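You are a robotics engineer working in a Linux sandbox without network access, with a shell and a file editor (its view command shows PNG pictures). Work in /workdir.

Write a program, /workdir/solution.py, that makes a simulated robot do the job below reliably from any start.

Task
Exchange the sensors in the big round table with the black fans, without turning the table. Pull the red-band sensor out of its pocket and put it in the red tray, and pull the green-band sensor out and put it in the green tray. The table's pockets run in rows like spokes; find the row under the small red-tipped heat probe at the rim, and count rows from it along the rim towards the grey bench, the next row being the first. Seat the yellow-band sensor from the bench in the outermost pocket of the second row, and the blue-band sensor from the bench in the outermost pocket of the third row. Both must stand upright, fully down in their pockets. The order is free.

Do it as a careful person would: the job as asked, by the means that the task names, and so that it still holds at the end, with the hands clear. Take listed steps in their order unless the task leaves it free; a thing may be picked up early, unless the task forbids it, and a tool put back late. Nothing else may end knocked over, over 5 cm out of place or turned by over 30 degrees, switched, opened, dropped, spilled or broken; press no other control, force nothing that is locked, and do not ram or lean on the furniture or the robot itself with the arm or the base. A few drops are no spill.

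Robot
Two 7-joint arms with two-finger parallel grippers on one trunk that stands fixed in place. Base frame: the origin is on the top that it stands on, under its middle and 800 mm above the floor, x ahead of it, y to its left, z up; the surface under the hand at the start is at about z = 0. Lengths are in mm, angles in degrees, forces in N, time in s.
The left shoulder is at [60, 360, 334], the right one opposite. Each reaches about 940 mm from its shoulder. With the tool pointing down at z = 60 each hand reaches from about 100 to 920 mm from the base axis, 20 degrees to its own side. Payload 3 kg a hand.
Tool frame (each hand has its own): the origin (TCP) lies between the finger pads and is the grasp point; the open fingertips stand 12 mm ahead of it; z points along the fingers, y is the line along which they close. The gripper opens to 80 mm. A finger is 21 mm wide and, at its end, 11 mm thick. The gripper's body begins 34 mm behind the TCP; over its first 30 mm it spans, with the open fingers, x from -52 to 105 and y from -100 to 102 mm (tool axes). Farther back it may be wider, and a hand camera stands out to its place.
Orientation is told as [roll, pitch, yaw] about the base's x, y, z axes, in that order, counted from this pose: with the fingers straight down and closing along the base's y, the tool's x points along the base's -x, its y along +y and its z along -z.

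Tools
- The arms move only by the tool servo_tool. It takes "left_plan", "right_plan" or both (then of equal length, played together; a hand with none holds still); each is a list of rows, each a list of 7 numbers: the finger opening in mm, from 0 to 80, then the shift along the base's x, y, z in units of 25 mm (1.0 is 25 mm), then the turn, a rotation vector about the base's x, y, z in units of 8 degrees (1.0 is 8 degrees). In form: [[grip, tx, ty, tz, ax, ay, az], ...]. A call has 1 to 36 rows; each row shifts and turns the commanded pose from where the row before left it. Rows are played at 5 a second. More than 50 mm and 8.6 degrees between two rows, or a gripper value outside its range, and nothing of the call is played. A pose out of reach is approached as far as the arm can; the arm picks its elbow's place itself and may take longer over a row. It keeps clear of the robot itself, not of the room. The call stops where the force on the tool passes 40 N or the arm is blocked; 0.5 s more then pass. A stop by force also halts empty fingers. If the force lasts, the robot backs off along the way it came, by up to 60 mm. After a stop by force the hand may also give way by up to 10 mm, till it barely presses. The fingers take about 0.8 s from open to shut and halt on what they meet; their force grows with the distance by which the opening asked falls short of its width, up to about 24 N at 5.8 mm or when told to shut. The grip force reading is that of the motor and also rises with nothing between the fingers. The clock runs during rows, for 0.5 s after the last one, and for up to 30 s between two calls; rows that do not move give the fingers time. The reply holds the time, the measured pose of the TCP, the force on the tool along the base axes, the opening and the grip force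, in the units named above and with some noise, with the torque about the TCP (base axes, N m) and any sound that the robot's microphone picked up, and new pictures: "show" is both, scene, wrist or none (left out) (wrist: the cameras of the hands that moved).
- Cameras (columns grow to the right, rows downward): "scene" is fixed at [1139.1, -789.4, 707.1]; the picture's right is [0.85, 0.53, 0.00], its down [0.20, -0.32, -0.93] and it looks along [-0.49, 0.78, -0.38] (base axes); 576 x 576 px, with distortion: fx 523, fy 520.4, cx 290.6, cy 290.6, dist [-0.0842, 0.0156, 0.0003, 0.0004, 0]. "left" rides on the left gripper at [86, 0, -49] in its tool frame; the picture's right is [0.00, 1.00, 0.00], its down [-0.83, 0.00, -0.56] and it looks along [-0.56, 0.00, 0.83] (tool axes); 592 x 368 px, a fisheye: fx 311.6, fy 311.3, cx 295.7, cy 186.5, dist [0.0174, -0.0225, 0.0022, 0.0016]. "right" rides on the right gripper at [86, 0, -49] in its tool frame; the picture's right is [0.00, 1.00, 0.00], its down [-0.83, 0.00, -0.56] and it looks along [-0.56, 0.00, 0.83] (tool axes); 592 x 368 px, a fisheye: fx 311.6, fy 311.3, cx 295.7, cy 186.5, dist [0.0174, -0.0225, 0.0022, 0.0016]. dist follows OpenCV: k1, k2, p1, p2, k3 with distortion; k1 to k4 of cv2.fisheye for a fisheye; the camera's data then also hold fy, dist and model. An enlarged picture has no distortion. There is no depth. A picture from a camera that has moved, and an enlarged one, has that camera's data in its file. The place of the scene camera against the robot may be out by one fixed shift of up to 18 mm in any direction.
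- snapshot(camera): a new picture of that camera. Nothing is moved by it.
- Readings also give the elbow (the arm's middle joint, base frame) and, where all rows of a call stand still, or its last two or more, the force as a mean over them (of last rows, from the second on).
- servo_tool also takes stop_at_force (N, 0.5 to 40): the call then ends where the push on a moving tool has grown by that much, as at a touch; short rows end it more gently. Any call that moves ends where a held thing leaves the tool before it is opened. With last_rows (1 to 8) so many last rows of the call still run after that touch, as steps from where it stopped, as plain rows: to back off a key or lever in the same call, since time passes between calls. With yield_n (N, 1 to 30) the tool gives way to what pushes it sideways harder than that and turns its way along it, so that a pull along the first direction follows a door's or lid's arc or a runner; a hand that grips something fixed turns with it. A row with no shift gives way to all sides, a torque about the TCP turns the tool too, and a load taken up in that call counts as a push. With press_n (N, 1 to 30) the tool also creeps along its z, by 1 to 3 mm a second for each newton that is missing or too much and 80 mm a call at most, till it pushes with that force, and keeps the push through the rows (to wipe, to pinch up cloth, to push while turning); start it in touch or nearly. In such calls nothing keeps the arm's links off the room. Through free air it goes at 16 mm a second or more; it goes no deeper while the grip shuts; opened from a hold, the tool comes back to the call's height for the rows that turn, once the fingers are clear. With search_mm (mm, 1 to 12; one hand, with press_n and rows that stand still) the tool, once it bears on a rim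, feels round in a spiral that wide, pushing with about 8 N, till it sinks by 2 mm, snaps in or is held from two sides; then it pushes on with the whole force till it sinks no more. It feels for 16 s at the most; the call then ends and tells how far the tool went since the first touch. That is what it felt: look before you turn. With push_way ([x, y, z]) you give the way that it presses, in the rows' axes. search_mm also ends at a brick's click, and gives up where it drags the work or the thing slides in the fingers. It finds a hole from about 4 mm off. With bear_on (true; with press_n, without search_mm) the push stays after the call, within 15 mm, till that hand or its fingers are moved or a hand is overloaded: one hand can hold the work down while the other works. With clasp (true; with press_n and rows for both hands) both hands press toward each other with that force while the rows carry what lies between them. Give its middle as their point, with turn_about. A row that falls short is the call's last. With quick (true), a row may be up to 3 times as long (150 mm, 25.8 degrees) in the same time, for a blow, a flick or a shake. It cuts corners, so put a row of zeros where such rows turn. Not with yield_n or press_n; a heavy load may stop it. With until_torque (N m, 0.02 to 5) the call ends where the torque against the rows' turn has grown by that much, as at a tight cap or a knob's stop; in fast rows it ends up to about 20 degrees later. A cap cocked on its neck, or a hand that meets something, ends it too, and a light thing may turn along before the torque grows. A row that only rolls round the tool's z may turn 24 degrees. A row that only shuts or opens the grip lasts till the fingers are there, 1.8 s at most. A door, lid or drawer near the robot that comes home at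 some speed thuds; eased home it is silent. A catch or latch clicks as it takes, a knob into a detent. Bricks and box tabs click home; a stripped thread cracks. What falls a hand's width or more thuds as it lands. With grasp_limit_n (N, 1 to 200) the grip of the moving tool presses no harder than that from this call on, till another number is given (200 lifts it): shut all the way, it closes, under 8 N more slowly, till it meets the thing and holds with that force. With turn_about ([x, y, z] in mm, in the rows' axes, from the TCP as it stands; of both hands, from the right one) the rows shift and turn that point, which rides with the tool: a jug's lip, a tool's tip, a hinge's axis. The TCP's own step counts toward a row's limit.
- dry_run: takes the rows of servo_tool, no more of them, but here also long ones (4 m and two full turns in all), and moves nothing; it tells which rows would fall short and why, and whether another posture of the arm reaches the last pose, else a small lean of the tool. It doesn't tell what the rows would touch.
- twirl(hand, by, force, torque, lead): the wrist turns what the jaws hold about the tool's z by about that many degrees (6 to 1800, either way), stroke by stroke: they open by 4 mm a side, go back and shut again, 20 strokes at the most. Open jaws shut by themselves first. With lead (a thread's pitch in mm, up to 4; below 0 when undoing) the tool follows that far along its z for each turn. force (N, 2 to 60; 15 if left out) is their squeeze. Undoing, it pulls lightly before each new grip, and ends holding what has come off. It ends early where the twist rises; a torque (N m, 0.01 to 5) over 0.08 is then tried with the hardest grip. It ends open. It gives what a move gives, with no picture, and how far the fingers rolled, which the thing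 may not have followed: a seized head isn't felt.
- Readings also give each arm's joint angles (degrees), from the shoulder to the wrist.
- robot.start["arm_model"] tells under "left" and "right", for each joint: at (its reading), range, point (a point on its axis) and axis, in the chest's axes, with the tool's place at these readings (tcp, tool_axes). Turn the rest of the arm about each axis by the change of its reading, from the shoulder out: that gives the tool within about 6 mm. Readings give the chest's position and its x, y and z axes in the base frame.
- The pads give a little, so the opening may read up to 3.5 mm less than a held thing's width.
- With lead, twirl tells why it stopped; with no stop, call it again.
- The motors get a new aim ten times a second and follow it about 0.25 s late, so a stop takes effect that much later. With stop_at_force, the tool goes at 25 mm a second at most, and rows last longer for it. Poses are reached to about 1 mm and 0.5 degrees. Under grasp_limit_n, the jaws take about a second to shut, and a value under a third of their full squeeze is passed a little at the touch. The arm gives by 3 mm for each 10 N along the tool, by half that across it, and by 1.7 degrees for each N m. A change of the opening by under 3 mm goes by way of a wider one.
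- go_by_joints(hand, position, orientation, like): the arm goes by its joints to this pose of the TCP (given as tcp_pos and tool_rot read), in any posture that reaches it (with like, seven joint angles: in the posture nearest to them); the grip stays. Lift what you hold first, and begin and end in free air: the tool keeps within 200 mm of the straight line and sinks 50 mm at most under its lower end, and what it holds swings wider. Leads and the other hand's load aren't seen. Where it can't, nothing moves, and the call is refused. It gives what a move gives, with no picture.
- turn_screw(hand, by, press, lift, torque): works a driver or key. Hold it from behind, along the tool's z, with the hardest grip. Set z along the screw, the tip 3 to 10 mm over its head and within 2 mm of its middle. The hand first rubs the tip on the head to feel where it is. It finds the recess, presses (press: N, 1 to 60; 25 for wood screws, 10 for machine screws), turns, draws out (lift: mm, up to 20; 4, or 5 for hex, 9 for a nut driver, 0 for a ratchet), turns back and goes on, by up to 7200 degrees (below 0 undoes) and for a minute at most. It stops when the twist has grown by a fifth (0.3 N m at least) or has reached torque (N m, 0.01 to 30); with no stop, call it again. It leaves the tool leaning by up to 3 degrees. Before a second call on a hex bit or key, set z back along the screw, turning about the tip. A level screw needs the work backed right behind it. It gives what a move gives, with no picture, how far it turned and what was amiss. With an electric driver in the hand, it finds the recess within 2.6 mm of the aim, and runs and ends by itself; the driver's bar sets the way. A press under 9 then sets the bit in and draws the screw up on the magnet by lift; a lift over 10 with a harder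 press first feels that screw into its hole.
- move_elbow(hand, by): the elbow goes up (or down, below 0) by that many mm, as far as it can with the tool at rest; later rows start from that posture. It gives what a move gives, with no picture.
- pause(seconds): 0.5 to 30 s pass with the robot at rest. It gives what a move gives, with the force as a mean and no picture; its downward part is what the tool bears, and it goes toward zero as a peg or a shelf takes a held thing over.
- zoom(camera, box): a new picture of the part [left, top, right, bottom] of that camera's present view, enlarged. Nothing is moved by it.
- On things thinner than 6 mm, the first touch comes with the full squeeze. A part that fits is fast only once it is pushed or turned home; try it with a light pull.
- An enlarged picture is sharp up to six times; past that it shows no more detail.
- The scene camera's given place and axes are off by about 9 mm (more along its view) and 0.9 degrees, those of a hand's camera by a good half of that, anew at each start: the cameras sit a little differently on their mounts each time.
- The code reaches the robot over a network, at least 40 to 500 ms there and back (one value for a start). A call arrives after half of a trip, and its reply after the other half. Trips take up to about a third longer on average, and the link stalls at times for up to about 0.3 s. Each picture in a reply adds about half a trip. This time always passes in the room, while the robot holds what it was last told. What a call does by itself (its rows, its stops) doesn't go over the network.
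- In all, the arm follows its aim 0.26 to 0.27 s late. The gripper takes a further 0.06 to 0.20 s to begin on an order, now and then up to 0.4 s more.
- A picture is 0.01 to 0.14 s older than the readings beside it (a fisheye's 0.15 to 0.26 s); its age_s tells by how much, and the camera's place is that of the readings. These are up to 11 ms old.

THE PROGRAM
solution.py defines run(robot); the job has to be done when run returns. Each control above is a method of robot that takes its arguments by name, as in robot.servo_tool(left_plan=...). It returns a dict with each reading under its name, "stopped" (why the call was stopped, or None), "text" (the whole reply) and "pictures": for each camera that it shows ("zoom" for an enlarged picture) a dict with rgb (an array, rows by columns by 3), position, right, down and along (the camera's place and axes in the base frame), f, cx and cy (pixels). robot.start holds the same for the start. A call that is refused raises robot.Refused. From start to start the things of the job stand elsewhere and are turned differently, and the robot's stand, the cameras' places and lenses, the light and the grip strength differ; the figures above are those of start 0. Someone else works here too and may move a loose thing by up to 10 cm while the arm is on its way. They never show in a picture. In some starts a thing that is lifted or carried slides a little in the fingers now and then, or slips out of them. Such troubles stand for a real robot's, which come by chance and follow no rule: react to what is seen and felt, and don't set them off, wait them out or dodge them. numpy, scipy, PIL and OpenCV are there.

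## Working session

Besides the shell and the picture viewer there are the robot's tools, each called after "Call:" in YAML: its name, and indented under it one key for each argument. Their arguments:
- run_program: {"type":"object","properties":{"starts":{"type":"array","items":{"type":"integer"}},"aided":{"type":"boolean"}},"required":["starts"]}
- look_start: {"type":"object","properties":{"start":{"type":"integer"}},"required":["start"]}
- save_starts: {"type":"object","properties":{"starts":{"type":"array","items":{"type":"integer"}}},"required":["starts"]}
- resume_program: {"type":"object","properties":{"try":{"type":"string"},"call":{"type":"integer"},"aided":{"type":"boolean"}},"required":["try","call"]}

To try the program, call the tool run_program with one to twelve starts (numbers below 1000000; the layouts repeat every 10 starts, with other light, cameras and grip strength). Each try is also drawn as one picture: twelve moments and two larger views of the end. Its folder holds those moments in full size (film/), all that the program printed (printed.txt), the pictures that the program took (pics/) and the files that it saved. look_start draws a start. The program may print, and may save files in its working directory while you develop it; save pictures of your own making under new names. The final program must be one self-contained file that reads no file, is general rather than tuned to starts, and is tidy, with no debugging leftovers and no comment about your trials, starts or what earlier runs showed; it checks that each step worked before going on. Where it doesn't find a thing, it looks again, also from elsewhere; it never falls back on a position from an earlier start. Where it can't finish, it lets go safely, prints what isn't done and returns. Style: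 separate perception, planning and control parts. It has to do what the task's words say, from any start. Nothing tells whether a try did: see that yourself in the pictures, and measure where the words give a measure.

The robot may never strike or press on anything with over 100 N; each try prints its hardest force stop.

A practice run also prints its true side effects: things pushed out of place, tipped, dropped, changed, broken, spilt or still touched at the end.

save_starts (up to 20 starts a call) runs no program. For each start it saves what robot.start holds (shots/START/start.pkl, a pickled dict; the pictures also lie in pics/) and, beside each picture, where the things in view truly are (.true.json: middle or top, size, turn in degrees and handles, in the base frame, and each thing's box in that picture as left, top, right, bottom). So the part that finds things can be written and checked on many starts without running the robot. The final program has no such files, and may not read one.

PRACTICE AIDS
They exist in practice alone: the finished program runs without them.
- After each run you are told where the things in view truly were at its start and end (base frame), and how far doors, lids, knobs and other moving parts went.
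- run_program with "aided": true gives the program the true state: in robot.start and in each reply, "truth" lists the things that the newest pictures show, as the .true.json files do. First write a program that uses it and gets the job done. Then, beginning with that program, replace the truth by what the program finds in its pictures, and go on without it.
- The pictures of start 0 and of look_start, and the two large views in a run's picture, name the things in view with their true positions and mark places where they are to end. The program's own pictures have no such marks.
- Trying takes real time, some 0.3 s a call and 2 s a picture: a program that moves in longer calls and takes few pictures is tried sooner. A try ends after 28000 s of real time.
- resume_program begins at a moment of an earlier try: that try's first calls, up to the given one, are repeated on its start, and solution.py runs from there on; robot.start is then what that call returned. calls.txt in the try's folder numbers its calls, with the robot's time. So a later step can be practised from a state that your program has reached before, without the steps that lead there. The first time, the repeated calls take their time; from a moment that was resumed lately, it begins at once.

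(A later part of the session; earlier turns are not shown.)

Call:
run_program:
  starts: [17,19,10]

```text
start 17: the program crashed; ended at 51 s after 27 calls; force stops 0; side effects: none; picture: runs/006_start17/film.png
truly, at the start (base frame, mm): red-band sensor middle [961.0, 354.0, 142.0], turned -41.0 degrees; red sorting tray middle [547.0, 133.0, 16.0], turned -149.0 degrees; green-band sensor middle [819.0, 571.0, 142.0], turned -70.0 degrees; green sorting tray middle [115.0, 159.0, 15.0], turned 113.0 degrees; yellow-band sensor middle [349.0, 222.0, 18.0], turned -42.0 degrees; fifth outer pocket top [901.0, 417.0, 124.0], turned -142.0 degrees; blue-band sensor middle [326.0, 562.0, 18.0], turned 5.0 degrees; fourth outer pocket top [853.0, 490.0, 124.0], turned -152.0 degrees; main switch middle [518.0, 20.0, 65.0], turned to 90.0 degrees (shut 0.0, open 90.0); fan switch middle [518.0, -45.0, 65.0], turned to 0.0 degrees (shut 0.0, open 120.0); belt switch middle [518.0, -113.0, 65.0], turned to 0.0 degrees (shut -50.0, open 50.0); pocket bar middle [315.0, 420.0, 6.0], turned -90.0 degrees; table direction switch middle [518.0, -180.0, 65.0], turned to 0.0 degrees (shut 0.0, open 90.0); pocket bar middle [245.0, 420.0, 6.0], turned -90.0 degrees; bench scale middle [335.0, -35.0, 9.0], turned -90.0 degrees; reset button middle [579.0, -185.0, 57.0], slid to -0.0 (shut 0.0, open 4.0)
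truly, at the end (base frame, mm): red-band sensor middle [961.0, 354.0, 142.0], turned -41.0 degrees; red sorting tray middle [547.0, 133.0, 16.0], turned -149.0 degrees; green-band sensor middle [819.0, 571.0, 142.0], turned -70.0 degrees; green sorting tray middle [115.0, 159.0, 15.0], turned 113.0 degrees; yellow-band sensor middle [349.0, 222.0, 18.0], turned -42.0 degrees; fifth outer pocket top [901.0, 417.0, 124.0], turned -142.0 degrees; blue-band sensor middle [326.0, 562.0, 18.0], turned 5.0 degrees; fourth outer pocket top [853.0, 490.0, 124.0], turned -152.0 degrees; main switch middle [518.0, 20.0, 65.0], turned to 90.0 degrees (shut 0.0, open 90.0); tester contact arm middle [442.0, -342.0, 99.0], turned to 150.0 degrees (shut 0.0, open 150.0); fan switch middle [518.0, -45.0, 65.0], turned to 0.0 degrees (shut 0.0, open 120.0); bench scale middle [335.0, -35.0, 9.0], turned -90.0 degrees; pocket bar middle [245.0, 180.0, 6.0], turned -90.0 degrees; test button middle [442.0, -478.0, 42.0], slid to -0.0 (shut 0.0, open 4.0); belt switch middle [518.0, -113.0, 65.0], turned to 0.0 degrees (shut -50.0, open 50.0); sensor tester middle [460.0, -435.0, 46.0], turned -90.0 degrees
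truly, parts that move: main switch turns from 0 (shut) to 90 (open) degrees: 90 at the start, 90 to 90 on the way, 90 at the end; fan switch turns from 0 (shut) to 120 (open) degrees: 0 at the start, 0 to 0 on the way, 0 at the end; belt switch turns from -50 (shut) to 50 (open) degrees: 0 at the start, 0 to 0 on the way, 0 at the end; table direction switch turns from 0 (shut) to 90 (open) degrees: 0 at the start, 0 to 0 on the way, 0 at the end; reset button slides from 0 (shut) to 4 (open) mm: -0 at the start, -0 to -0 on the way, -0 at the end; tester contact arm turns from 0 (shut) to 150 (open) degrees: 150 at the start, 150 to 150 on the way, 150 at the end; test button slides from 0 (shut) to 4 (open) mm: -0 at the start, -0 to -0 on the way, -0 at the end; home button slides from 0 (shut) to 4 (open) mm: -0 at the start, -0 to -0 on the way, -0 at the end
Traceback (most recent call last):
  File "solution.py", line 590, in run
    try: h.swing(q)
         ~~~~~~~^^^
  File "solution.py", line 550, in swing
    goal = self.arm.pose(joints)
  File "solution.py", line 433, in pose
    return self.chain(joints)[0]
           ~~~~~~~~~~^^^^^^^^
  File "solution.py", line 424, in chain
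    turns = Rotation.from_rotvec(self.axes * (joints - self.at)[:, None], degrees=True).as_matrix()
                                              ~~~~~~~^~~~~~~~~
TypeError: unsupported operand type(s) for -: 'NoneType' and 'float'

start 19: the program crashed; ended at 59 s after 31 calls; force stops 0; side effects: none; picture: runs/006_start19/film.png
truly, at the start (base frame, mm): red-band sensor middle [938.0, 266.0, 138.0], turned -127.0 degrees; red sorting tray middle [619.0, 201.0, 15.0], turned 106.0 degrees; green-band sensor middle [820.0, 471.0, 142.0], turned -70.0 degrees; green sorting tray middle [376.0, 113.0, 15.0], turned -88.0 degrees; yellow-band sensor middle [415.0, 250.0, 18.0], turned 138.0 degrees; fifth outer pocket top [901.0, 317.0, 124.0], turned -142.0 degrees; blue-band sensor middle [396.0, 289.0, 18.0], turned -17.0 degrees; fourth outer pocket top [853.0, 390.0, 124.0], turned -152.0 degrees; main switch middle [518.0, -80.0, 65.0], turned to 90.0 degrees (shut 0.0, open 90.0); pocket bar middle [315.0, 320.0, 6.0], turned -90.0 degrees; pocket bar middle [245.0, 320.0, 6.0], turned -90.0 degrees; fan switch middle [518.0, -145.0, 65.0], turned to 0.0 degrees (shut 0.0, open 120.0); belt switch middle [518.0, -213.0, 65.0], turned to 0.0 degrees (shut -50.0, open 50.0); table direction switch middle [518.0, -280.0, 65.0], turned to 0.0 degrees (shut 0.0, open 90.0); bench scale middle [335.0, -135.0, 9.0], turned -90.0 degrees
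truly, at the end (base frame, mm): red-band sensor middle [938.0, 266.0, 138.0], turned -127.0 degrees; red sorting tray middle [619.0, 201.0, 15.0], turned 106.0 degrees; green-band sensor middle [820.0, 471.0, 142.0], turned -70.0 degrees; green sorting tray middle [376.0, 113.0, 15.0], turned -88.0 degrees; yellow-band sensor middle [415.0, 250.0, 18.0], turned 138.0 degrees; fifth outer pocket top [901.0, 317.0, 124.0], turned -142.0 degrees; blue-band sensor middle [396.0, 289.0, 18.0], turned -17.0 degrees; fourth outer pocket top [853.0, 390.0, 124.0], turned -152.0 degrees; tester contact arm middle [442.0, -442.0, 99.0], turned to 150.0 degrees (shut 0.0, open 150.0); main switch middle [518.0, -80.0, 65.0], turned to 90.0 degrees (shut 0.0, open 90.0); home button middle [518.0, -383.0, 57.0], slid to -0.0 (shut 0.0, open 4.0); pocket bar middle [245.0, 80.0, 6.0], turned -90.0 degrees; index button middle [518.0, -337.0, 57.0], slid to -0.0 (shut 0.0, open 4.0); work carrier middle [279.0, -370.0, 37.0], turned -90.0 degrees; table direction switch middle [518.0, -280.0, 65.0], turned to 0.0 degrees (shut 0.0, open 90.0); emergency stop button middle [600.0, -360.0, 80.0], slid to 0.0 (shut 0.0, open 8.0)
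truly, parts that move: main switch turns from 0 (shut) to 90 (open) degrees: 90 at the start, 90 to 90 on the way, 90 at the end; fan switch turns from 0 (shut) to 120 (open) degrees: 0 at the start, 0 to 0 on the way, 0 at the end; belt switch turns from -50 (shut) to 50 (open) degrees: 0 at the start, 0 to 0 on the way, 0 at the end; table direction switch turns from 0 (shut) to 90 (open) degrees: 0 at the start, 0 to 0 on the way, 0 at the end; tester contact arm turns from 0 (shut) to 150 (open) degrees: 150 at the start, 150 to 150 on the way, 150 at the end; home button slides from 0 (shut) to 4 (open) mm: -0 at the start, -0 to -0 on the way, -0 at the end; index button slides from 0 (shut) to 4 (open) mm: -0 at the start, -0 to -0 on the way, -0 at the end; emergency stop button slides from 0 (shut) to 8 (open) mm: 0 at the start, 0 to 0 on the way, 0 at the end
Traceback (most recent call last):
  File "solution.py", line 590, in run
    try: h.swing(q)
         ~~~~~~~^^^
  File "solution.py", line 550, in swing
    goal = self.arm.pose(joints)
  File "solution.py", line 433, in pose
    return self.chain(joints)[0]
           ~~~~~~~~~~^^^^^^^^
  File "solution.py", line 424, in chain
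    turns = Rotation.from_rotvec(self.axes * (joints - self.at)[:, None], degrees=True).as_matrix()
                                              ~~~~~~~^~~~~~~~~
TypeError: unsupported operand type(s) for -: 'NoneType' and 'float'

start 10: the program crashed; ended at 51 s after 29 calls; force stops 0; side effects: none; picture: runs/006_start10/film.png
truly, at the start (base frame, mm): red-band sensor middle [961.0, 304.0, 142.0], turned -41.0 degrees; red sorting tray middle [551.0, 79.0, 16.0], turned 38.0 degrees; green-band sensor middle [820.0, 521.0, 142.0], turned -70.0 degrees; green sorting tray middle [131.0, 170.0, 15.0], turned -67.0 degrees; yellow-band sensor middle [359.0, 236.0, 18.0], turned -78.0 degrees; fifth outer pocket top [901.0, 367.0, 124.0], turned -142.0 degrees; blue-band sensor middle [396.0, 187.0, 18.0], turned 65.0 degrees; fourth outer pocket top [853.0, 440.0, 124.0], turned -152.0 degrees; main switch middle [518.0, -30.0, 65.0], turned to 90.0 degrees (shut 0.0, open 90.0); fan switch middle [518.0, -95.0, 65.0], turned to 0.0 degrees (shut 0.0, open 120.0); belt switch middle [518.0, -163.0, 65.0], turned to 0.0 degrees (shut -50.0, open 50.0); work carrier middle [560.0, 791.0, 93.0], turned -155.0 degrees; table direction switch middle [518.0, -230.0, 65.0], turned to 0.0 degrees (shut 0.0, open 90.0); reset button middle [579.0, -235.0, 57.0], slid to -0.0 (shut 0.0, open 4.0); pocket bar middle [315.0, 370.0, 6.0], turned -90.0 degrees; emergency stop button middle [600.0, -310.0, 80.0], slid to 0.0 (shut 0.0, open 8.0)
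truly, at the end (base frame, mm): red-band sensor middle [961.0, 304.0, 142.0], turned -41.0 degrees; red sorting tray middle [551.0, 79.0, 16.0], turned 38.0 degrees; green-band sensor middle [820.0, 521.0, 142.0], turned -70.0 degrees; green sorting tray middle [131.0, 170.0, 15.0], turned -67.0 degrees; yellow-band sensor middle [359.0, 236.0, 18.0], turned -78.0 degrees; fifth outer pocket top [901.0, 367.0, 124.0], turned -142.0 degrees; blue-band sensor middle [396.0, 187.0, 18.0], turned 65.0 degrees; fourth outer pocket top [853.0, 440.0, 124.0], turned -152.0 degrees; tester contact arm middle [442.0, -392.0, 99.0], turned to 150.0 degrees (shut 0.0, open 150.0); main switch middle [518.0, -30.0, 65.0], turned to 90.0 degrees (shut 0.0, open 90.0); fan switch middle [518.0, -95.0, 65.0], turned to 0.0 degrees (shut 0.0, open 120.0); pocket bar middle [245.0, 130.0, 6.0], turned -90.0 degrees; home button middle [518.0, -333.0, 57.0], slid to -0.0 (shut 0.0, open 4.0); test button middle [442.0, -528.0, 42.0], slid to -0.0 (shut 0.0, open 4.0); work carrier middle [279.0, -320.0, 37.0], turned -90.0 degrees; bench scale middle [335.0, -85.0, 9.0], turned -90.0 degrees
truly, parts that move: main switch turns from 0 (shut) to 90 (open) degrees: 90 at the start, 90 to 90 on the way, 90 at the end; fan switch turns from 0 (shut) to 120 (open) degrees: 0 at the start, 0 to 0 on the way, 0 at the end; belt switch turns from -50 (shut) to 50 (open) degrees: 0 at the start, 0 to 0 on the way, 0 at the end; table direction switch turns from 0 (shut) to 90 (open) degrees: 0 at the start, 0 to 0 on the way, 0 at the end; reset button slides from 0 (shut) to 4 (open) mm: -0 at the start, -0 to -0 on the way, -0 at the end; emergency stop button slides from 0 (shut) to 8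 (open) mm: 0 at the start, 0 to 0 on the way, 0 at the end; tester contact arm turns from 0 (shut) to 150 (open) degrees: 150 at the start, 150 to 150 on the way, 150 at the end; home button slides from 0 (shut) to 4 (open) mm: -0 at the start, -0 to -0 on the way, -0 at the end
Traceback (most recent call last):
  File "solution.py", line 590, in run
    try: h.swing(q)
         ~~~~~~~^^^
  File "solution.py", line 550, in swing
    goal = self.arm.pose(joints)
  File "solution.py", line 433, in pose
    return self.chain(joints)[0]
           ~~~~~~~~~~^^^^^^^^
  File "solution.py", line 424, in chain
    turns = Rotation.from_rotvec(self.axes * (joints - self.at)[:, None], degrees=True).as_matrix()
                                              ~~~~~~~^~~~~~~~~
TypeError: unsupported operand type(s) for -: 'NoneType' and 'float'
```

```bash
cd /workdir && ls -la . src dev runs runs/006_start17 runs/006_start17/pics | head -150; for s in 17 19 10; do echo == $s; cat runs/006_start$s/log.txt; done
```

```text
.:
total 60
drwxr-xr-x  8 agent agent  4096 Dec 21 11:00 .
drwxr-xr-x 22 root  root   4096 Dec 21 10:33 ..
drwxr-xr-x  2 agent agent  4096 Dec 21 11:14 dev
drwxr-xr-x  2 agent agent  4096 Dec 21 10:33 pics
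drwxr-xr-x 15 agent agent  4096 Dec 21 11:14 runs
drwxr-xr-x 22 agent agent  4096 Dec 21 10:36 shots
-rw-r--r--  1 agent agent 25776 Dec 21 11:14 solution.py
drwxr-xr-x  2 agent agent  4096 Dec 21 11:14 src
drwxr-xr-x  3 agent agent  4096 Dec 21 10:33 start0

dev:
total 3152
drwxr-xr-x 2 agent agent    4096 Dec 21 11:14 .
drwxr-xr-x 8 agent agent    4096 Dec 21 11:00 ..
-rw-r--r-- 1 agent agent 2139299 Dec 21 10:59 a.png
-rw-r--r-- 1 agent agent  982700 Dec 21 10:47 b.png
-rw-r--r-- 1 agent agent    3407 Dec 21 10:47 cam.py
-rw-r--r-- 1 agent agent    2535 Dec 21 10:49 col.py
-rw-r--r-- 1 agent agent     176 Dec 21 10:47 d003.npy
-rw-r--r-- 1 agent agent     600 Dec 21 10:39 e1.py
-rw-r--r-- 1 agent agent    1086 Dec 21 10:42 e2.py
-rw-r--r-- 1 agent agent    1954 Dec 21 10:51 e3.py
-rw-r--r-- 1 agent agent     652 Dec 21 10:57 e4.py
-rw-r--r-- 1 agent agent    1745 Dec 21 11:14 e5.py
-rw-r--r-- 1 agent agent    1671 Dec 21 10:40 kin.py
-rw-r--r-- 1 agent agent    3207 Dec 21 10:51 lib0.py
-rw-r--r-- 1 agent agent    1031 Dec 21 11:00 off.py
-rw-r--r-- 1 agent agent     727 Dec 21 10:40 reach.py
-rw-r--r-- 1 agent agent     613 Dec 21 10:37 sheet.py
-rw-r--r-- 1 agent agent     295 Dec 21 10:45 show.py
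-rw-r--r-- 1 agent agent     591 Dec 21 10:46 t1.py
-rw-r--r-- 1 agent agent     973 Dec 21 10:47 t2.py
-rw-r--r-- 1 agent agent    1499 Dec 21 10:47 t3.py
-rw-r--r-- 1 agent agent    1804 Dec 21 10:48 t4.py
-rw-r--r-- 1 agent agent     408 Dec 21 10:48 t5.py
-rw-r--r-- 1 agent agent     811 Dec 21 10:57 t6.py
-rw-r--r-- 1 agent agent     316 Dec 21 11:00 t7.py
-rw-r--r-- 1 agent agent     658 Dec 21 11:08 t8.py
-rw-r--r-- 1 agent agent     699 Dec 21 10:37 tab.py

runs:
total 60
drwxr-xr-x 15 agent agent 4096 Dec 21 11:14 .
drwxr-xr-x  8 agent agent 4096 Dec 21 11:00 ..
drwxr-xr-x  4 agent agent 4096 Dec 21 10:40 002_start0
drwxr-xr-x  4 agent agent 4096 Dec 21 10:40 002_start9
drwxr-xr-x  4 agent agent 4096 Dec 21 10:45 003_start0
drwxr-xr-x  4 agent agent 4096 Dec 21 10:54 004_start5
drwxr-xr-x  4 agent agent 4096 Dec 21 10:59 005_start10
drwxr-xr-x  4 agent agent 4096 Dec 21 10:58 005_start14
drwxr-xr-x  4 agent agent 4096 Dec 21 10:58 005_start16
drwxr-xr-x  4 agent agent 4096 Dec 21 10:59 005_start19
drwxr-xr-x  4 agent agent 4096 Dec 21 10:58 005_start3
drwxr-xr-x  4 agent agent 4096 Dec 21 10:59 005_start7
drwxr-xr-x  4 agent agent 4096 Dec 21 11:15 006_start10
drwxr-xr-x  4 agent agent 4096 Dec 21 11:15 006_start17
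drwxr-xr-x  4 agent agent 4096 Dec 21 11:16 006_start19

runs/006_start17:
total 1052
drwxr-xr-x  4 agent agent    4096 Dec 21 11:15 .
drwxr-xr-x 15 agent agent    4096 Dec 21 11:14 ..
-rw-r--r--  1 agent agent     506 Jan  1  1970 calls.txt
drwxr-xr-x  2 agent agent    4096 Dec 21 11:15 film
-rw-r--r--  1 agent agent 1016575 Jan  1  1970 film.png
-rw-r--r--  1 agent agent    1576 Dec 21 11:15 log.txt
drwxr-xr-x  2 agent agent    4096 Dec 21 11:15 pics
-rw-r--r--  1 agent agent     781 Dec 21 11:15 printed.txt
-rw-r--r--  1 agent agent   25776 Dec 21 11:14 solution.py

runs/006_start17/pics:
total 5436
drwxr-xr-x 2 agent agent   4096 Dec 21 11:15 .
drwxr-xr-x 4 agent agent   4096 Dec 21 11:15 ..
-rw-r--r-- 1 agent agent    266 Jan  1  1970 000_left.json
-rw-r--r-- 1 agent agent 284186 Jan  1  1970 000_left.png
-rw-r--r-- 1 agent agent    265 Jan  1  1970 000_right.json
-rw-r--r-- 1 agent agent 301923 Jan  1  1970 000_right.png
-rw-r--r-- 1 agent agent    274 Jan  1  1970 000_scene.json
-rw-r--r-- 1 agent agent 417002 Jan  1  1970 000_scene.png
-rw-r--r-- 1 agent agent    269 Jan  1  1970 005_left.json
-rw-r--r-- 1 agent agent 275425 Jan  1  1970 005_left.png
-rw-r--r-- 1 agent agent    197 Jan  1  1970 006_zoom.json
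-rw-r--r-- 1 agent agent 352805 Jan  1  1970 006_zoom.png
-rw-r--r-- 1 agent agent    270 Jan  1  1970 010_left.json
-rw-r--r-- 1 agent agent 271462 Jan  1  1970 010_left.png
-rw-r--r-- 1 agent agent    197 Jan  1  1970 011_zoom.json
-rw-r--r-- 1 agent agent 336736 Jan  1  1970 011_zoom.png
-rw-r--r-- 1 agent agent    272 Jan  1  1970 015_left.json
-rw-r--r-- 1 agent agent 292325 Jan  1  1970 015_left.png
-rw-r--r-- 1 agent agent    197 Jan  1  1970 016_zoom.json
-rw-r--r-- 1 agent agent 339899 Jan  1  1970 016_zoom.png
-rw-r--r-- 1 agent agent    275 Jan  1  1970 020_left.json
-rw-r--r-- 1 agent agent 293748 Jan  1  1970 020_left.png
-rw-r--r-- 1 agent agent    274 Jan  1  1970 024_left.json
-rw-r--r-- 1 agent agent 258141 Jan  1  1970 024_left.png
-rw-r--r-- 1 agent agent    200 Jan  1  1970 025_zoom.json
-rw-r--r-- 1 agent agent 339775 Jan  1  1970 025_zoom.png
-rw-r--r-- 1 agent agent    199 Jan  1  1970 026_zoom.json
-rw-r--r-- 1 agent agent 345084 Jan  1  1970 026_zoom.png
-rw-r--r-- 1 agent agent    199 Jan  1  1970 028_zoom.json
-rw-r--r-- 1 agent agent 350337 Jan  1  1970 028_zoom.png
-rw-r--r-- 1 agent agent    274 Jan  1  1970 031_left.json
-rw-r--r-- 1 agent agent 273187 Jan  1  1970 031_left.png
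-rw-r--r-- 1 agent agent    200 Jan  1  1970 032_zoom.json
-rw-r--r-- 1 agent agent 338552 Jan  1  1970 032_zoom.png
-rw-r--r-- 1 agent agent    201 Jan  1  1970 034_zoom.json
-rw-r--r-- 1 agent agent 383827 Jan  1  1970 034_zoom.png

src:
total 40
drwxr-xr-x 2 agent agent 4096 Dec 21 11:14 .
drwxr-xr-x 8 agent agent 4096 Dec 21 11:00 ..
-rw-r--r-- 1 agent agent 3767 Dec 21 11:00 00_head.py
-rw-r--r-- 1 agent agent 4408 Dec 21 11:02 10_camera.py
-rw-r--r-- 1 agent agent 8339 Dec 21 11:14 12_sensor.py
-rw-r--r-- 1 agent agent 3744 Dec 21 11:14 20_arm.py
-rw-r--r-- 1 agent agent 3773 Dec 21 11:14 30_control.py
== 17
(480, 400, 330) (60, 0, 0) [ -5. -22.   0. 142.   0.  60.  55.] [-0.67 -0.01  0.5   0.01  0.5   0.   -0.58] dt 6.0 dq 69.0 [ 0.1  0.  -0.2] None
     0.5 [322.46 560.98   0.  ] ('blue', array([323.83, 558.14,   5.32]), 4.8, np.float64(1.0))
(480, 380, 330) (-10, -10, 0) [ -2. -16.  -0. 135.  -2.  71. -11.] [ 1.36 -0.14 -1.3   0.2  -0.44 -0.06  0.18] dt 7.9 dq 65.0 [-0.5  0.  -0.3] None
     0.69 [342.99 219.52   0.  ] ('yellow', array([344.35, 222.26,   6.09]), 137.2, np.float64(1.0))
(480, 330, 330) (-70, 0, 0) [  4. -22.  -0. 142.   0.  60. -66.] [ 1.31 -0.05 -1.2  -0.03 -0.6   0.09  0.2 ] dt 6.8 dq 55.0 [-0.3  0.  -0.1] None
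     0.48 [345.65 224.34   0.  ] ('yellow', array([347.38, 226.79,   5.53]), 137.2, np.float64(1.0))
(450, 250, 330) (-140, 0, 0) [  16.  -25.    0.  144.    0.   60. -124.] [ 1.65 -0.1  -1.5   0.1  -1.   -0.1   0.74] dt 6.7 dq 59.0 [-0.1 -0.1 -0.1] None
(430, 420, 330) (-175, 0, 0) [  -9.  -31.   -0.  149.    0.   61. -184.] [ 0.7  -0.22 -0.7   0.16 -0.5  -0.24  0.39] dt 5.5 dq 61.0 [-0.1 -0.1  0. ] None
     0.45 [329.6  564.73   0.  ] ('blue', array([332.15, 561.34,   5.53]), 4.9, np.float64(1.0))
     0.39 [351.6  218.73   0.  ] ('yellow', array([353.06, 221.27,   5.56]), 137.1, np.float64(1.0))
     0.27 [535.6  180.73   0.  ] None
(420, 130, 300) (-20, 30, 180) [  32.  -29.   -0.  163.  -20.   17. -151.] [ 0.49  0.01 -0.5  -0.13 -0.74  0.26  0.74] dt 8.1 dq 44.0 [ 0.1  0.1 -0.2] None
     0.46 [349.43 224.08   0.  ] ('yellow', array([351.17, 221.58,   6.45]), 137.3, np.float64(1.0))
     0.29 [597.43 -87.92   0.  ] None
== 19
(480, 400, 330) (60, 0, 0) [ -5. -22.   0. 142.  -0.  60.  55.] [-0.85  0.25  0.7  -0.24  0.5   0.19 -0.16] dt 5.6 dq 57.0 [ 0.4  0.2 -0.6] None
(480, 380, 330) (-10, -10, 0) [ -2. -16.  -0. 135.  -2.  71. -11.] [ 0.47  0.11 -0.5  -0.05 -0.04  0.13 -0.11] dt 7.4 dq 65.0 [-0.1  0.  -0.2] None
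     0.52 [419.6  256.25   0.  ] ('yellow', array([420.55, 251.14, -13.04]), 138.5, np.float64(1.0))
     0.45 [400.6  293.25   0.  ] ('blue', array([401.45, 290.08, -12.54]), 163.2, np.float64(1.0))
(480, 330, 330) (-70, 0, 0) [  4. -22.  -0. 142.  -0.  60. -66.] [ 0.92 -0.   -0.7  -0.07 -0.7  -0.03  0.51] dt 8.5 dq 55.0 [0.2 0.1 0.1] None
     0.55 [402.81 286.38   0.  ] ('blue', array([401.86, 281.88, -12.5 ]), 163.2, np.float64(1.0))
     0.52 [421.81 249.38   0.  ] ('yellow', array([420.85, 242.88, -13.18]), 138.5, np.float64(1.0))
     0.3 [715.81 418.38   0.  ] None
(450, 250, 330) (-140, 0, 0) [  16.  -25.    0.  144.    0.   60. -124.] [ 1.45 -0.05 -1.3   0.16 -0.7  -0.11  0.44] dt 9.4 dq 59.0 [-0.5 -0.3 -0.4] None
     0.57 [416.57 243.96   0.  ] ('yellow', array([412.73, 241.45, -12.19]), 138.4, np.float64(1.0))
     0.55 [397.57 281.96   0.  ] ('blue', array([393.53, 280.15, -12.37]), 163.1, np.float64(1.0))
(430, 420, 330) (-175, 0, 0) [  -9.  -31.   -0.  149.    0.   61. -184.] [ 0.72  0.24 -0.8  -0.28 -0.3   0.34  0.21] dt 8.6 dq 61.0 [0.2 0.  0.3] None
     0.52 [414.7  251.89   0.  ] ('yellow', array([410.16, 244.62, -12.14]), 138.2, np.float64(1.0))
     0.47 [395.7  288.89   0.  ] ('blue', array([390.99, 283.44, -12.07]), 163.1, np.float64(1.0))
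(420, 130, 300) (-20, 30, 180) [  32.  -29.   -0.  163.  -20.   17. -151.] [ 0.57  0.18 -0.7   0.03 -1.04 -0.18  0.73] dt 7.3 dq 45.0 [-0.2 -0.3 -0.7] None
     0.44 [417.41 238.53   0.  ] ('yellow', array([414.04, 243.2 , -14.96]), 138.4, np.float64(1.0))
     0.33 [322.41 284.53   0.  ] None
     0.31 [487.41 -93.47   0.  ] None
== 10
(480, 400, 330) (60, 0, 0) [ -5. -22.   0. 142.  -0.  60.  55.] [-0.72  0.13  0.7  -0.21  0.4   0.28 -0.33] dt 6.0 dq 69.0 [-0.2  0.2  0. ] None
(480, 380, 330) (-10, -10, 0) [ -2. -16.  -0. 135.  -2.  71. -11.] [ 0.9  -0.11 -1.    0.19 -0.13 -0.18 -0.19] dt 7.0 dq 65.0 [-0.3  0.4 -0.2] None
     0.69 [357.15 237.71   0.  ] ('yellow', array([358.83, 241.28,   7.03]), 101.3, np.float64(1.0))
     0.56 [394.15 187.71   0.  ] ('blue', array([395.37, 191.38,   6.28]), 64.0, np.float64(1.0))
(480, 330, 330) (-70, 0, 0) [  4. -22.  -0. 142.  -0.  60. -66.] [ 0.75  0.09 -0.6  -0.05 -0.5  -0.14  0.44] dt 7.3 dq 55.0 [ 0.4  0.1 -0.5] None
     0.49 [360.52 236.42   0.  ] ('yellow', array([363.63, 240.06,   8.39]), 101.3, np.float64(1.0))
     0.38 [397.52 185.42   0.  ] ('blue', array([400.21, 190.84,   8.88]), 64.2, np.float64(1.0))
(450, 250, 330) (-140, 0, 0) [  16.  -25.    0.  144.   -0.   60. -124.] [ 1.28  0.15 -1.2  -0.22 -0.5   0.27  0.57] dt 7.5 dq 59.0 [ 0.2 -0.1  0.3] None
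     0.49 [361.25 231.88   0.  ] ('yellow', array([364.69, 232.68,   9.16]), 101.2, np.float64(1.0))
     0.46 [398.25 181.88   0.  ] ('blue', array([401.65, 183.79,  10.82]), 64.1, np.float64(1.0))
(430, 420, 330) (-175, 0, 0) [  -9.  -31.   -0.  149.    0.   61. -184.] [ 0.55 -0.07 -0.4   0.15 -0.4  -0.07  0.34] dt 6.0 dq 60.0 [-0.3  0.  -0.3] None
     0.44 [356.37 225.17   0.  ] ('yellow', array([360.58, 230.09,  10.34]), 101.2, np.float64(1.0))
     0.35 [394.37 174.17   0.  ] ('blue', array([397.18, 181.01,  10.62]), 64.2, np.float64(1.0))
(420, 130, 300) (-20, 30, 180) [  31.  -29.   -0.  163.  -20.   17. -151.] [ 1.01 -0.02 -1.1  -0.27 -1.48  0.63  1.1 ] dt 6.8 dq 44.0 [-0.1  0.2  0.4] None
     0.63 [355.15 236.5    0.  ] ('yellow', array([357.04, 232.13,  10.27]), 101.3, np.float64(1.0))
     0.47 [392.15 185.5    0.  ] ('blue', array([393.58, 182.6 ,  10.95]), 64.0, np.float64(1.0))
```

```bash
cd /workdir && cat src/00_head.py src/10_camera.py src/12_sensor.py
```

```text
"""Exchange the sensors in the round table.

The left arm does the work with its own camera; the right arm is parked.
Parts: geometry, perception, planning, control, and the job itself.
Lengths are in mm, angles in degrees, all in the robot's base frame.
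"""
import itertools
from dataclasses import dataclass

import cv2
import numpy as np
from scipy import ndimage
from scipy.optimize import least_squares
from scipy.spatial.transform import Rotation

# A sensor. Its frame: origin under its foot, x along its wide side, z up.
SENSOR_HALF = np.array([14.0, 5.5])
SENSOR_HEIGHT = 36.0
MOUTH_HALF = (8.97, 3.27)       # opening of the white connector on top
SHELL_HALF = (10.5, 4.8)        # outside of that connector
BAND_HEIGHT = 26.3

# The round table.
TABLE_Z, TABLE_RADIUS = 120.0, 531.5
BAR_HEIGHT, BAR_HALF_WIDTH, BAR_END = 12.0, 18.6, 518.0
ROW_PITCH, OUTER_POCKET, POCKET_PITCH = 10.0, 500.0, 22.2
POCKET_HALF = (16.6, 8.15)      # at the top of the chamfer
POCKET_DEPTH = 8.0
PROBE_RADIUS, PROBE_HEIGHT = 551.0, 31.5

# A tray.
TRAY_HALF, TRAY_HEIGHT = np.array([55.0, 40.0]), 30.0

UP = np.array([0.0, 0.0, 1.0])
TOOL_DOWN = np.diag([-1.0, 1.0, -1.0])


class Trouble(Exception):
    """A step has not worked."""


# =============================================================== geometry

def unit(angle):
    """Level direction(s) at an angle from the x axis."""
    a = np.radians(angle)
    return np.stack([np.cos(a), np.sin(a), np.zeros_like(a)], -1)


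def bearing(vector):
    return np.degrees(np.arctan2(vector[..., 1], vector[..., 0]))


def wrap(angle, period=360.0):
    return (angle + period / 2) % period - period / 2


def normalized(vectors):
    return vectors / (np.linalg.norm(vectors, axis=-1, keepdims=True) + 1e-12)


def turn(rotvec):
    return Rotation.from_rotvec(rotvec, degrees=True).as_matrix()


def rotvec_of(matrix):
    return Rotation.from_matrix(matrix).as_rotvec(degrees=True)


def tool_axes(heading, lean=0.0, spin=0.0):
    """Fingers leaning towards a heading; spin 180 puts the camera on top."""
    return turn(heading * UP) @ turn([0, -lean, 0]) @ TOOL_DOWN @ turn(spin * UP)


@dataclass
class Pose:
    p: np.ndarray
    R: np.ndarray

    @staticmethod
    def upright(point, yaw):
        return Pose(np.array(point, float), turn(yaw * UP))

    def __matmul__(self, other):
        return Pose(self.place(other.p), self.R @ other.R)

    def place(self, points):
        return np.asarray(points, float) @ self.R.T + self.p

    def inverse(self):
        return Pose(-self.R.T @ self.p, self.R.T)

    def shifted(self, shift):
        return Pose(self.p + shift, self.R)

    def nudged(self, change):
        """Shifted and turned in its own axes by six numbers."""
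        return self @ Pose(np.asarray(change[:3], float), turn(change[3:6]))

    def gap_to(self, other):
        return other.p - self.p, rotvec_of(other.R @ self.R.T)

    @property
    def yaw(self):
        return float(bearing(self.R[:, 0]))

    @property
    def tilt(self):
        return float(np.degrees(np.arccos(np.clip(self.R[2, 2], -1, 1))))


def box_points(low, high, spacing=7.0):
    """Points on the surface of a box."""
    axes = [np.linspace(a, b, int(np.ceil((b - a) / spacing)) + 1) for a, b in zip(low, high)]
    points = np.stack(np.meshgrid(*axes), -1).reshape(-1, 3)
    return points[(np.isclose(points, low) | np.isclose(points, high)).any(1)]


def finger_points(opening):
    """Outline of both fingers in the tool frame."""
    y = opening / 2
    one = np.vstack([box_points([-10, y, -6], [10, y + 14, 12], 5),
                     box_points([-11, y + 5, -20], [11, y + 22, -6]),
                     box_points([-11, y + 5, -34], [11, y + 27, -20])])
    return np.vstack([one, one * [1, -1, 1]])


# ============================================================= perception

class HandCamera:
    """How the camera really sits, against where its pictures say that it is."""

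    def __init__(self):
        self.error = np.zeros(6)


class View:
    """One picture of the hand camera, wide or enlarged."""

    def __init__(self, picture, camera, hand, opening):
        self.rgb = np.ascontiguousarray(picture["rgb"])
        self.grey = cv2.GaussianBlur(self.rgb.astype(np.float32).mean(2), (0, 0), 0.7)
        self.size = np.array(self.rgb.shape[1::-1])
        self.camera, self.hand = camera, hand
        axes = np.array([picture["right"], picture["down"], picture["along"]], float).T
        self.told = Pose(np.array(picture["position"], float), Rotation.from_matrix(axes).as_matrix())
        self.f = np.array([picture["f"], picture.get("fy", picture["f"])])
        self.centre = np.array([picture["cx"], picture["cy"]])
        self.fisheye = np.array(picture["dist"]) if picture.get("model") == "fisheye" else None
        self.free = self._not_hidden(opening)

    def _not_hidden(self, opening):
        """Mask of what the fingers do not cover."""
        hidden = np.zeros(self.grey.shape, np.uint8)
        for finger in np.split(finger_points(opening), 2):
            outline = cv2.convexHull(np.clip(self.project(self.hand.place(finger)), -2e4, 2e4).astype(np.int32))
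            cv2.fillConvexPoly(hidden, outline, 1)
        if self.fisheye is not None:
            hidden = cv2.dilate(hidden, np.ones((19, 19), np.uint8))
        return hidden == 0

    @property
    def pose(self):
        return self.told.nudged(self.camera.error)

    def _bend(self, angle):
        return 1 + np.polyval(np.r_[self.fisheye[::-1], 0], angle ** 2)

    def project(self, points):
        local = self.pose.inverse().place(points)
        if self.fisheye is None:
            scale = 1 / np.maximum(local[..., 2], 1e-3)
        else:
            off = np.hypot(local[..., 0], local[..., 1]) + 1e-9
            angle = np.minimum(np.arctan2(off, local[..., 2]), 1.4)
            scale = angle * self._bend(angle) / off
        return local[..., :2] * scale[..., None] * self.f + self.centre

    def rays(self, pixels):
        """Directions of pixels in the camera's own axes."""
        flat = (np.asarray(pixels, float) - self.centre) / self.f
        if self.fisheye is not None:
            angle = bent = np.linalg.norm(flat, axis=-1, keepdims=True) + 1e-9
            for _ in range(6):
                angle = bent / self._bend(angle)
            flat = flat * np.tan(angle) / bent
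        return normalized(np.concatenate([flat, np.ones_like(flat[..., :1])], -1))

    def on_level(self, pixels, z):
        pose = self.pose
        rays = self.rays(pixels) @ pose.R.T
        return pose.p + rays * ((z - pose.p[2]) / rays[..., 2:])

    def sees(self, points, margin=2):
        return self._usable(self.project(points), margin)

    def _usable(self, pixels, margin=2):
        inside = ((pixels >= margin) & (pixels <= self.size - 1 - margin)).all(-1)
        at = np.clip(pixels, 0, self.size - 1).astype(int)
        return inside & self.free[at[..., 1], at[..., 0]]

    def sample(self, image, points):
        """Values of an image of this view at points in space, and which of them are seen."""
        pixels = self.project(points)
        flat = pixels.reshape(-1, 2).T[::-1]
        layers = [ndimage.map_coordinates(layer, flat, output=np.float32, order=1, mode="nearest")
                  for layer in np.moveaxis(np.atleast_3d(image), 2, 0)]
        return np.stack(layers, -1).reshape(pixels.shape[:-1] + image.shape[2:]), self._usable(pixels)


class Grid:
    """A level raster for looking at things from straight above: rows along y, columns along x."""

    def __init__(self, low, high, step):
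        self.low, self.step = np.array(low[:2], float), step
        self.xy = np.stack(np.meshgrid(np.arange(low[0], high[0], step), np.arange(low[1], high[1], step)), -1)

    @staticmethod
    def around(point, half, step):
        return Grid(np.asarray(point[:2]) - half, np.asarray(point[:2]) + half + step / 2, step)

    def at(self, z):
        return np.dstack([self.xy, np.full(self.xy.shape[:2], float(z))])

    def cells(self, points):
        """Row and column coordinates of points."""
        return ((points[..., :2] - self.low) / self.step).T[::-1]


def rounded_box_distance(xy, half, radius):
    """Signed distance from the outline of a rounded rectangle."""
    d = np.abs(xy) - np.asarray(half) + radius
    return np.linalg.norm(np.maximum(d, 0), axis=-1) + np.minimum(d.max(-1), 0) - radius


def peaks(score, least, spacing, count):
    """The best local maxima of a raster, as (row, column)."""
    rows, columns = np.nonzero((score == ndimage.maximum_filter(score, spacing)) & (score > least))
    order = np.argsort(-score[rows, columns])[:count]
    return list(zip(rows[order], columns[order]))


def spot_connectors(view, grid, foot_z, least, count):
    """Where a sensor may stand on a level: a white ring round a dark opening. Gives (score, pose)."""
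    points = grid.at(foot_z + SENSOR_HEIGHT)
    image, seen = view.sample(view.rgb.min(2).astype(np.float32), points)
    if seen.sum() < 400:
        return []
    x, y, width, height = cv2.boundingRect(seen.astype(np.uint8))
    crop = np.s_[y:y + height, x:x + width]
    points, seen, image = points[crop], seen[crop], np.log(image[crop] + 10)
    image = cv2.GaussianBlur(image, (0, 0), 0.3 / grid.step)

    def shifted(layer, shift):
        move = np.c_[np.eye(2), -shift[:2] / grid.step]
        return cv2.warpAffine(layer, move, (width, height), borderMode=cv2.BORDER_REPLICATE)

    yaws = np.arange(0, 180, 5 if grid.step < 0.6 else 10)
    best, best_yaw = np.full(image.shape, -9.0, np.float32), np.zeros(image.shape)
    for yaw in yaws:
        inner, outer, walls = [], [], []
        for along, across, length, wall in ((yaw, yaw + 90, 7.0, 4.05), (yaw + 90, yaw, 2.0, 9.75)):
            strip = sum(shifted(image, t * unit(along)) for t in np.linspace(-length, length, 5)) / 5
            for side in (unit(across), -unit(across)):
                walls.append(shifted(strip, wall * side))
                inner.append(walls[-1] - shifted(strip, (wall - 2.7) * side))
                outer.append(walls[-1] - shifted(strip, (wall + 2.5) * side))
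        uneven = np.max(walls, 0) - np.min(walls, 0)
        score = np.minimum(np.min(inner, 0), 0.6) + np.minimum(np.mean(outer, 0), 0.2) - 0.5 * uneven
        best_yaw[score > best] = yaw
        best = np.maximum(best, score)
    spacing = int(24 / grid.step)
    best[~ndimage.minimum_filter(seen, spacing // 2)] = -9
    return [(float(best[at]), Pose.upright(points[at] - SENSOR_HEIGHT * UP, best_yaw[at]))
            for at in peaks(best, least, spacing, count)]


class Mouth:
    """The inner edge of a sensor's white connector, as traced in one view."""

    def __init__(self, view, pose, reach):
        points, normals = [], []
        for side in (1, -1):
            points += [(t, side * MOUTH_HALF[1], SENSOR_HEIGHT) for t in np.linspace(-7, 7, 10)]
            points += [(side * MOUTH_HALF[0], t, SENSOR_HEIGHT) for t in np.linspace(-1.8, 1.8, 5)]
            normals += [(0, side, 0)] * 10 + [(side, 0, 0)] * 5
        points, normals = np.array(points), np.array(normals, float)
        along = np.cross(normals, UP)
        step = 0.05
        offsets = np.arange(-reach, reach + step / 2, step)
        probes = (points[:, None, None] + offsets[:, None, None] * normals[:, None, None]
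                  + np.linspace(-0.5, 0.5, 5)[:, None] * along[:, None, None])
        grey, seen = view.sample(view.grey, pose.place(probes))
        rise = ndimage.gaussian_filter1d(grey.mean(2), 2.0, axis=1, order=1)
        at = rise.argmax(1)
        good = seen.all((1, 2)) & (at > 0) & (at < len(offsets) - 1) & (rise.max(1) > 0.8)
        rows, at = np.nonzero(good)[0], at[good]
        before, top, after = rise[rows, at - 1], rise[rows, at], rise[rows, at + 1]
        found = offsets[at] + step * 0.5 * (before - after) / (before - 2 * top + after - 1e-9)
        edge = points[good] + found[:, None] * normals[good]
        self.view, self.points, self.count = view, points[good], len(points)
        self.pixels = view.project(pose.place(edge))
        tangent = view.project(pose.place(edge + 0.1 * along[good])) - self.pixels
        mm_per_pixel = np.linalg.norm(pose.place(SENSOR_HEIGHT * UP) - view.pose.p) / view.f[0]
        self.across = normalized(tangent[:, ::-1] * [-1, 1]) * mm_per_pixel

    def misses(self, pose):
        """How far, in mm across the line of sight, the edges lie from those of a pose."""
        return ((self.view.project(pose.place(self.points)) - self.pixels) * self.across).sum(1)

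    def agreement(self, pose, tolerance=0.15):
        return (np.abs(self.misses(pose)) < tolerance).sum() / self.count


def fit_mouth(view, pose, slack):
    """Refine a sensor's pose; slack is how far each of its six numbers may well be out."""
    slack = np.asarray(slack, float)
    change, mouth = np.zeros(6), None
    top = Pose(SENSOR_HEIGHT * UP, np.eye(3))

    def moved(c):
        return (pose @ top).nudged(c * slack) @ top.inverse()

    for reach in (1.0, 0.6, 0.45):
        mouth = Mouth(view, moved(change), reach)
        if len(mouth.points) < 12:
            return pose, mouth, 0.0
        change = least_squares(lambda c: np.r_[mouth.misses(moved(c)) / 0.06, c], change, loss="soft_l1").x
    return moved(change), mouth, mouth.agreement(moved(change))


BAND_RGB = {"red": (170, 35, 45), "green": (35, 115, 50), "yellow": (205, 160, 35), "blue": (40, 105, 175)}


def tint(rgb, colour):
    """How strongly pixels show a colour (0 for grey and for other colours)."""
    logs = np.log(np.asarray(rgb, np.float32) + 12)
    chroma = logs - logs.mean(-1, keepdims=True)
    wanted = np.log(np.array(BAND_RGB[colour]) + 12.0)
    along = chroma @ normalized(wanted - wanted.mean())
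    return np.where(along > 0.88 * np.linalg.norm(chroma, axis=-1), along, 0)


def band_colour(view, pose):
    """The colour of the band of a sensor at a pose, or None."""
    angles = np.arange(0, 360, 7.5)
    outward = unit(angles) * [0.5, 1, 0]
    ring = outward / (np.abs(outward[:, :2] / [11.0, 5.1]) ** 6).sum(1, keepdims=True) ** (1 / 6)
    eye = pose.inverse().place(view.pose.p)
    facing = np.argsort(-normalized((ring / [11.0, 5.1, 1]) ** 5 / [11.0, 5.1, 1]) @ eye)[:20]
    heights = BAND_HEIGHT + np.linspace(-2.5, 2.5, 11)
    rgb, _ = view.sample(view.rgb, pose.place(ring[facing, None] + heights[:, None] * UP))
    white, _ = view.sample(view.rgb, pose.place(ring * [0.88, 0.8, 1] + SENSOR_HEIGHT * UP))
    white = np.median(white, 0)
    strength = {colour: np.percentile(tint(rgb * white.mean() / white, colour).max(1), 60) for colour in BAND_RGB}
    colour = max(strength, key=strength.get)
    return colour if strength[colour] > 0.2 else None


@dataclass
class Sighting:
    colour: str
    pose: Pose
    mouth: Mouth


def standing_sensor(view, guess, half=16.0):
    """The sensor that stands near a guessed place in an enlarged view, or None."""
    for _, pose in spot_connectors(view, Grid.around(guess, half + 12, 0.35), guess[2], 0.2, 2):
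        pose, mouth, agreement = fit_mouth(view, pose, [6, 6, 8, 0, 0, 10])
        if agreement > 0.7:
            return Sighting(band_colour(view, pose), pose, mouth)
    return None


def adjust(groups, camera=None):
    """Poses of standing sensors from their sightings; with a camera, its error is found too."""
    def first(group):
        return Pose.upright(np.median([s.pose.p for s in group], 0), group[0].pose.yaw)

    def facing(pose, sighting):
        flipped = abs(wrap(pose.yaw - sighting.pose.yaw)) > 90
        return pose.nudged([0, 0, 0, 0, 0, 180 * flipped])

    starts = [first(group) for group in groups]
    slack = np.repeat([8.0, 0.8], 3)

    def poses(x):
        return [pose.nudged([*c[:3], 0, 0, c[3]]) for pose, c in zip(starts, x[6:].reshape(-1, 4))]

    def misses(x):
        if camera:
            camera.error = x[:6] * slack
        edges = [s.mouth.misses(facing(pose, s)) / 0.15 for pose, group in zip(poses(x), groups) for s in group]
        return np.concatenate(edges + [x[:6], x[6:] / 20])

    x = np.r_[camera.error / slack if camera else np.zeros(6), np.zeros(4 * len(groups))]
    for scale in (20.0, 1.0):
        result = least_squares(misses, x, loss="soft_l1", f_scale=scale)
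        x = result.x
    scatter = 0.15 * np.median(np.abs(misses(x)))
    doubt = np.sqrt(np.diag(np.linalg.inv(result.jac.T @ result.jac))[:6]) * slack
    return poses(x), scatter, doubt
```

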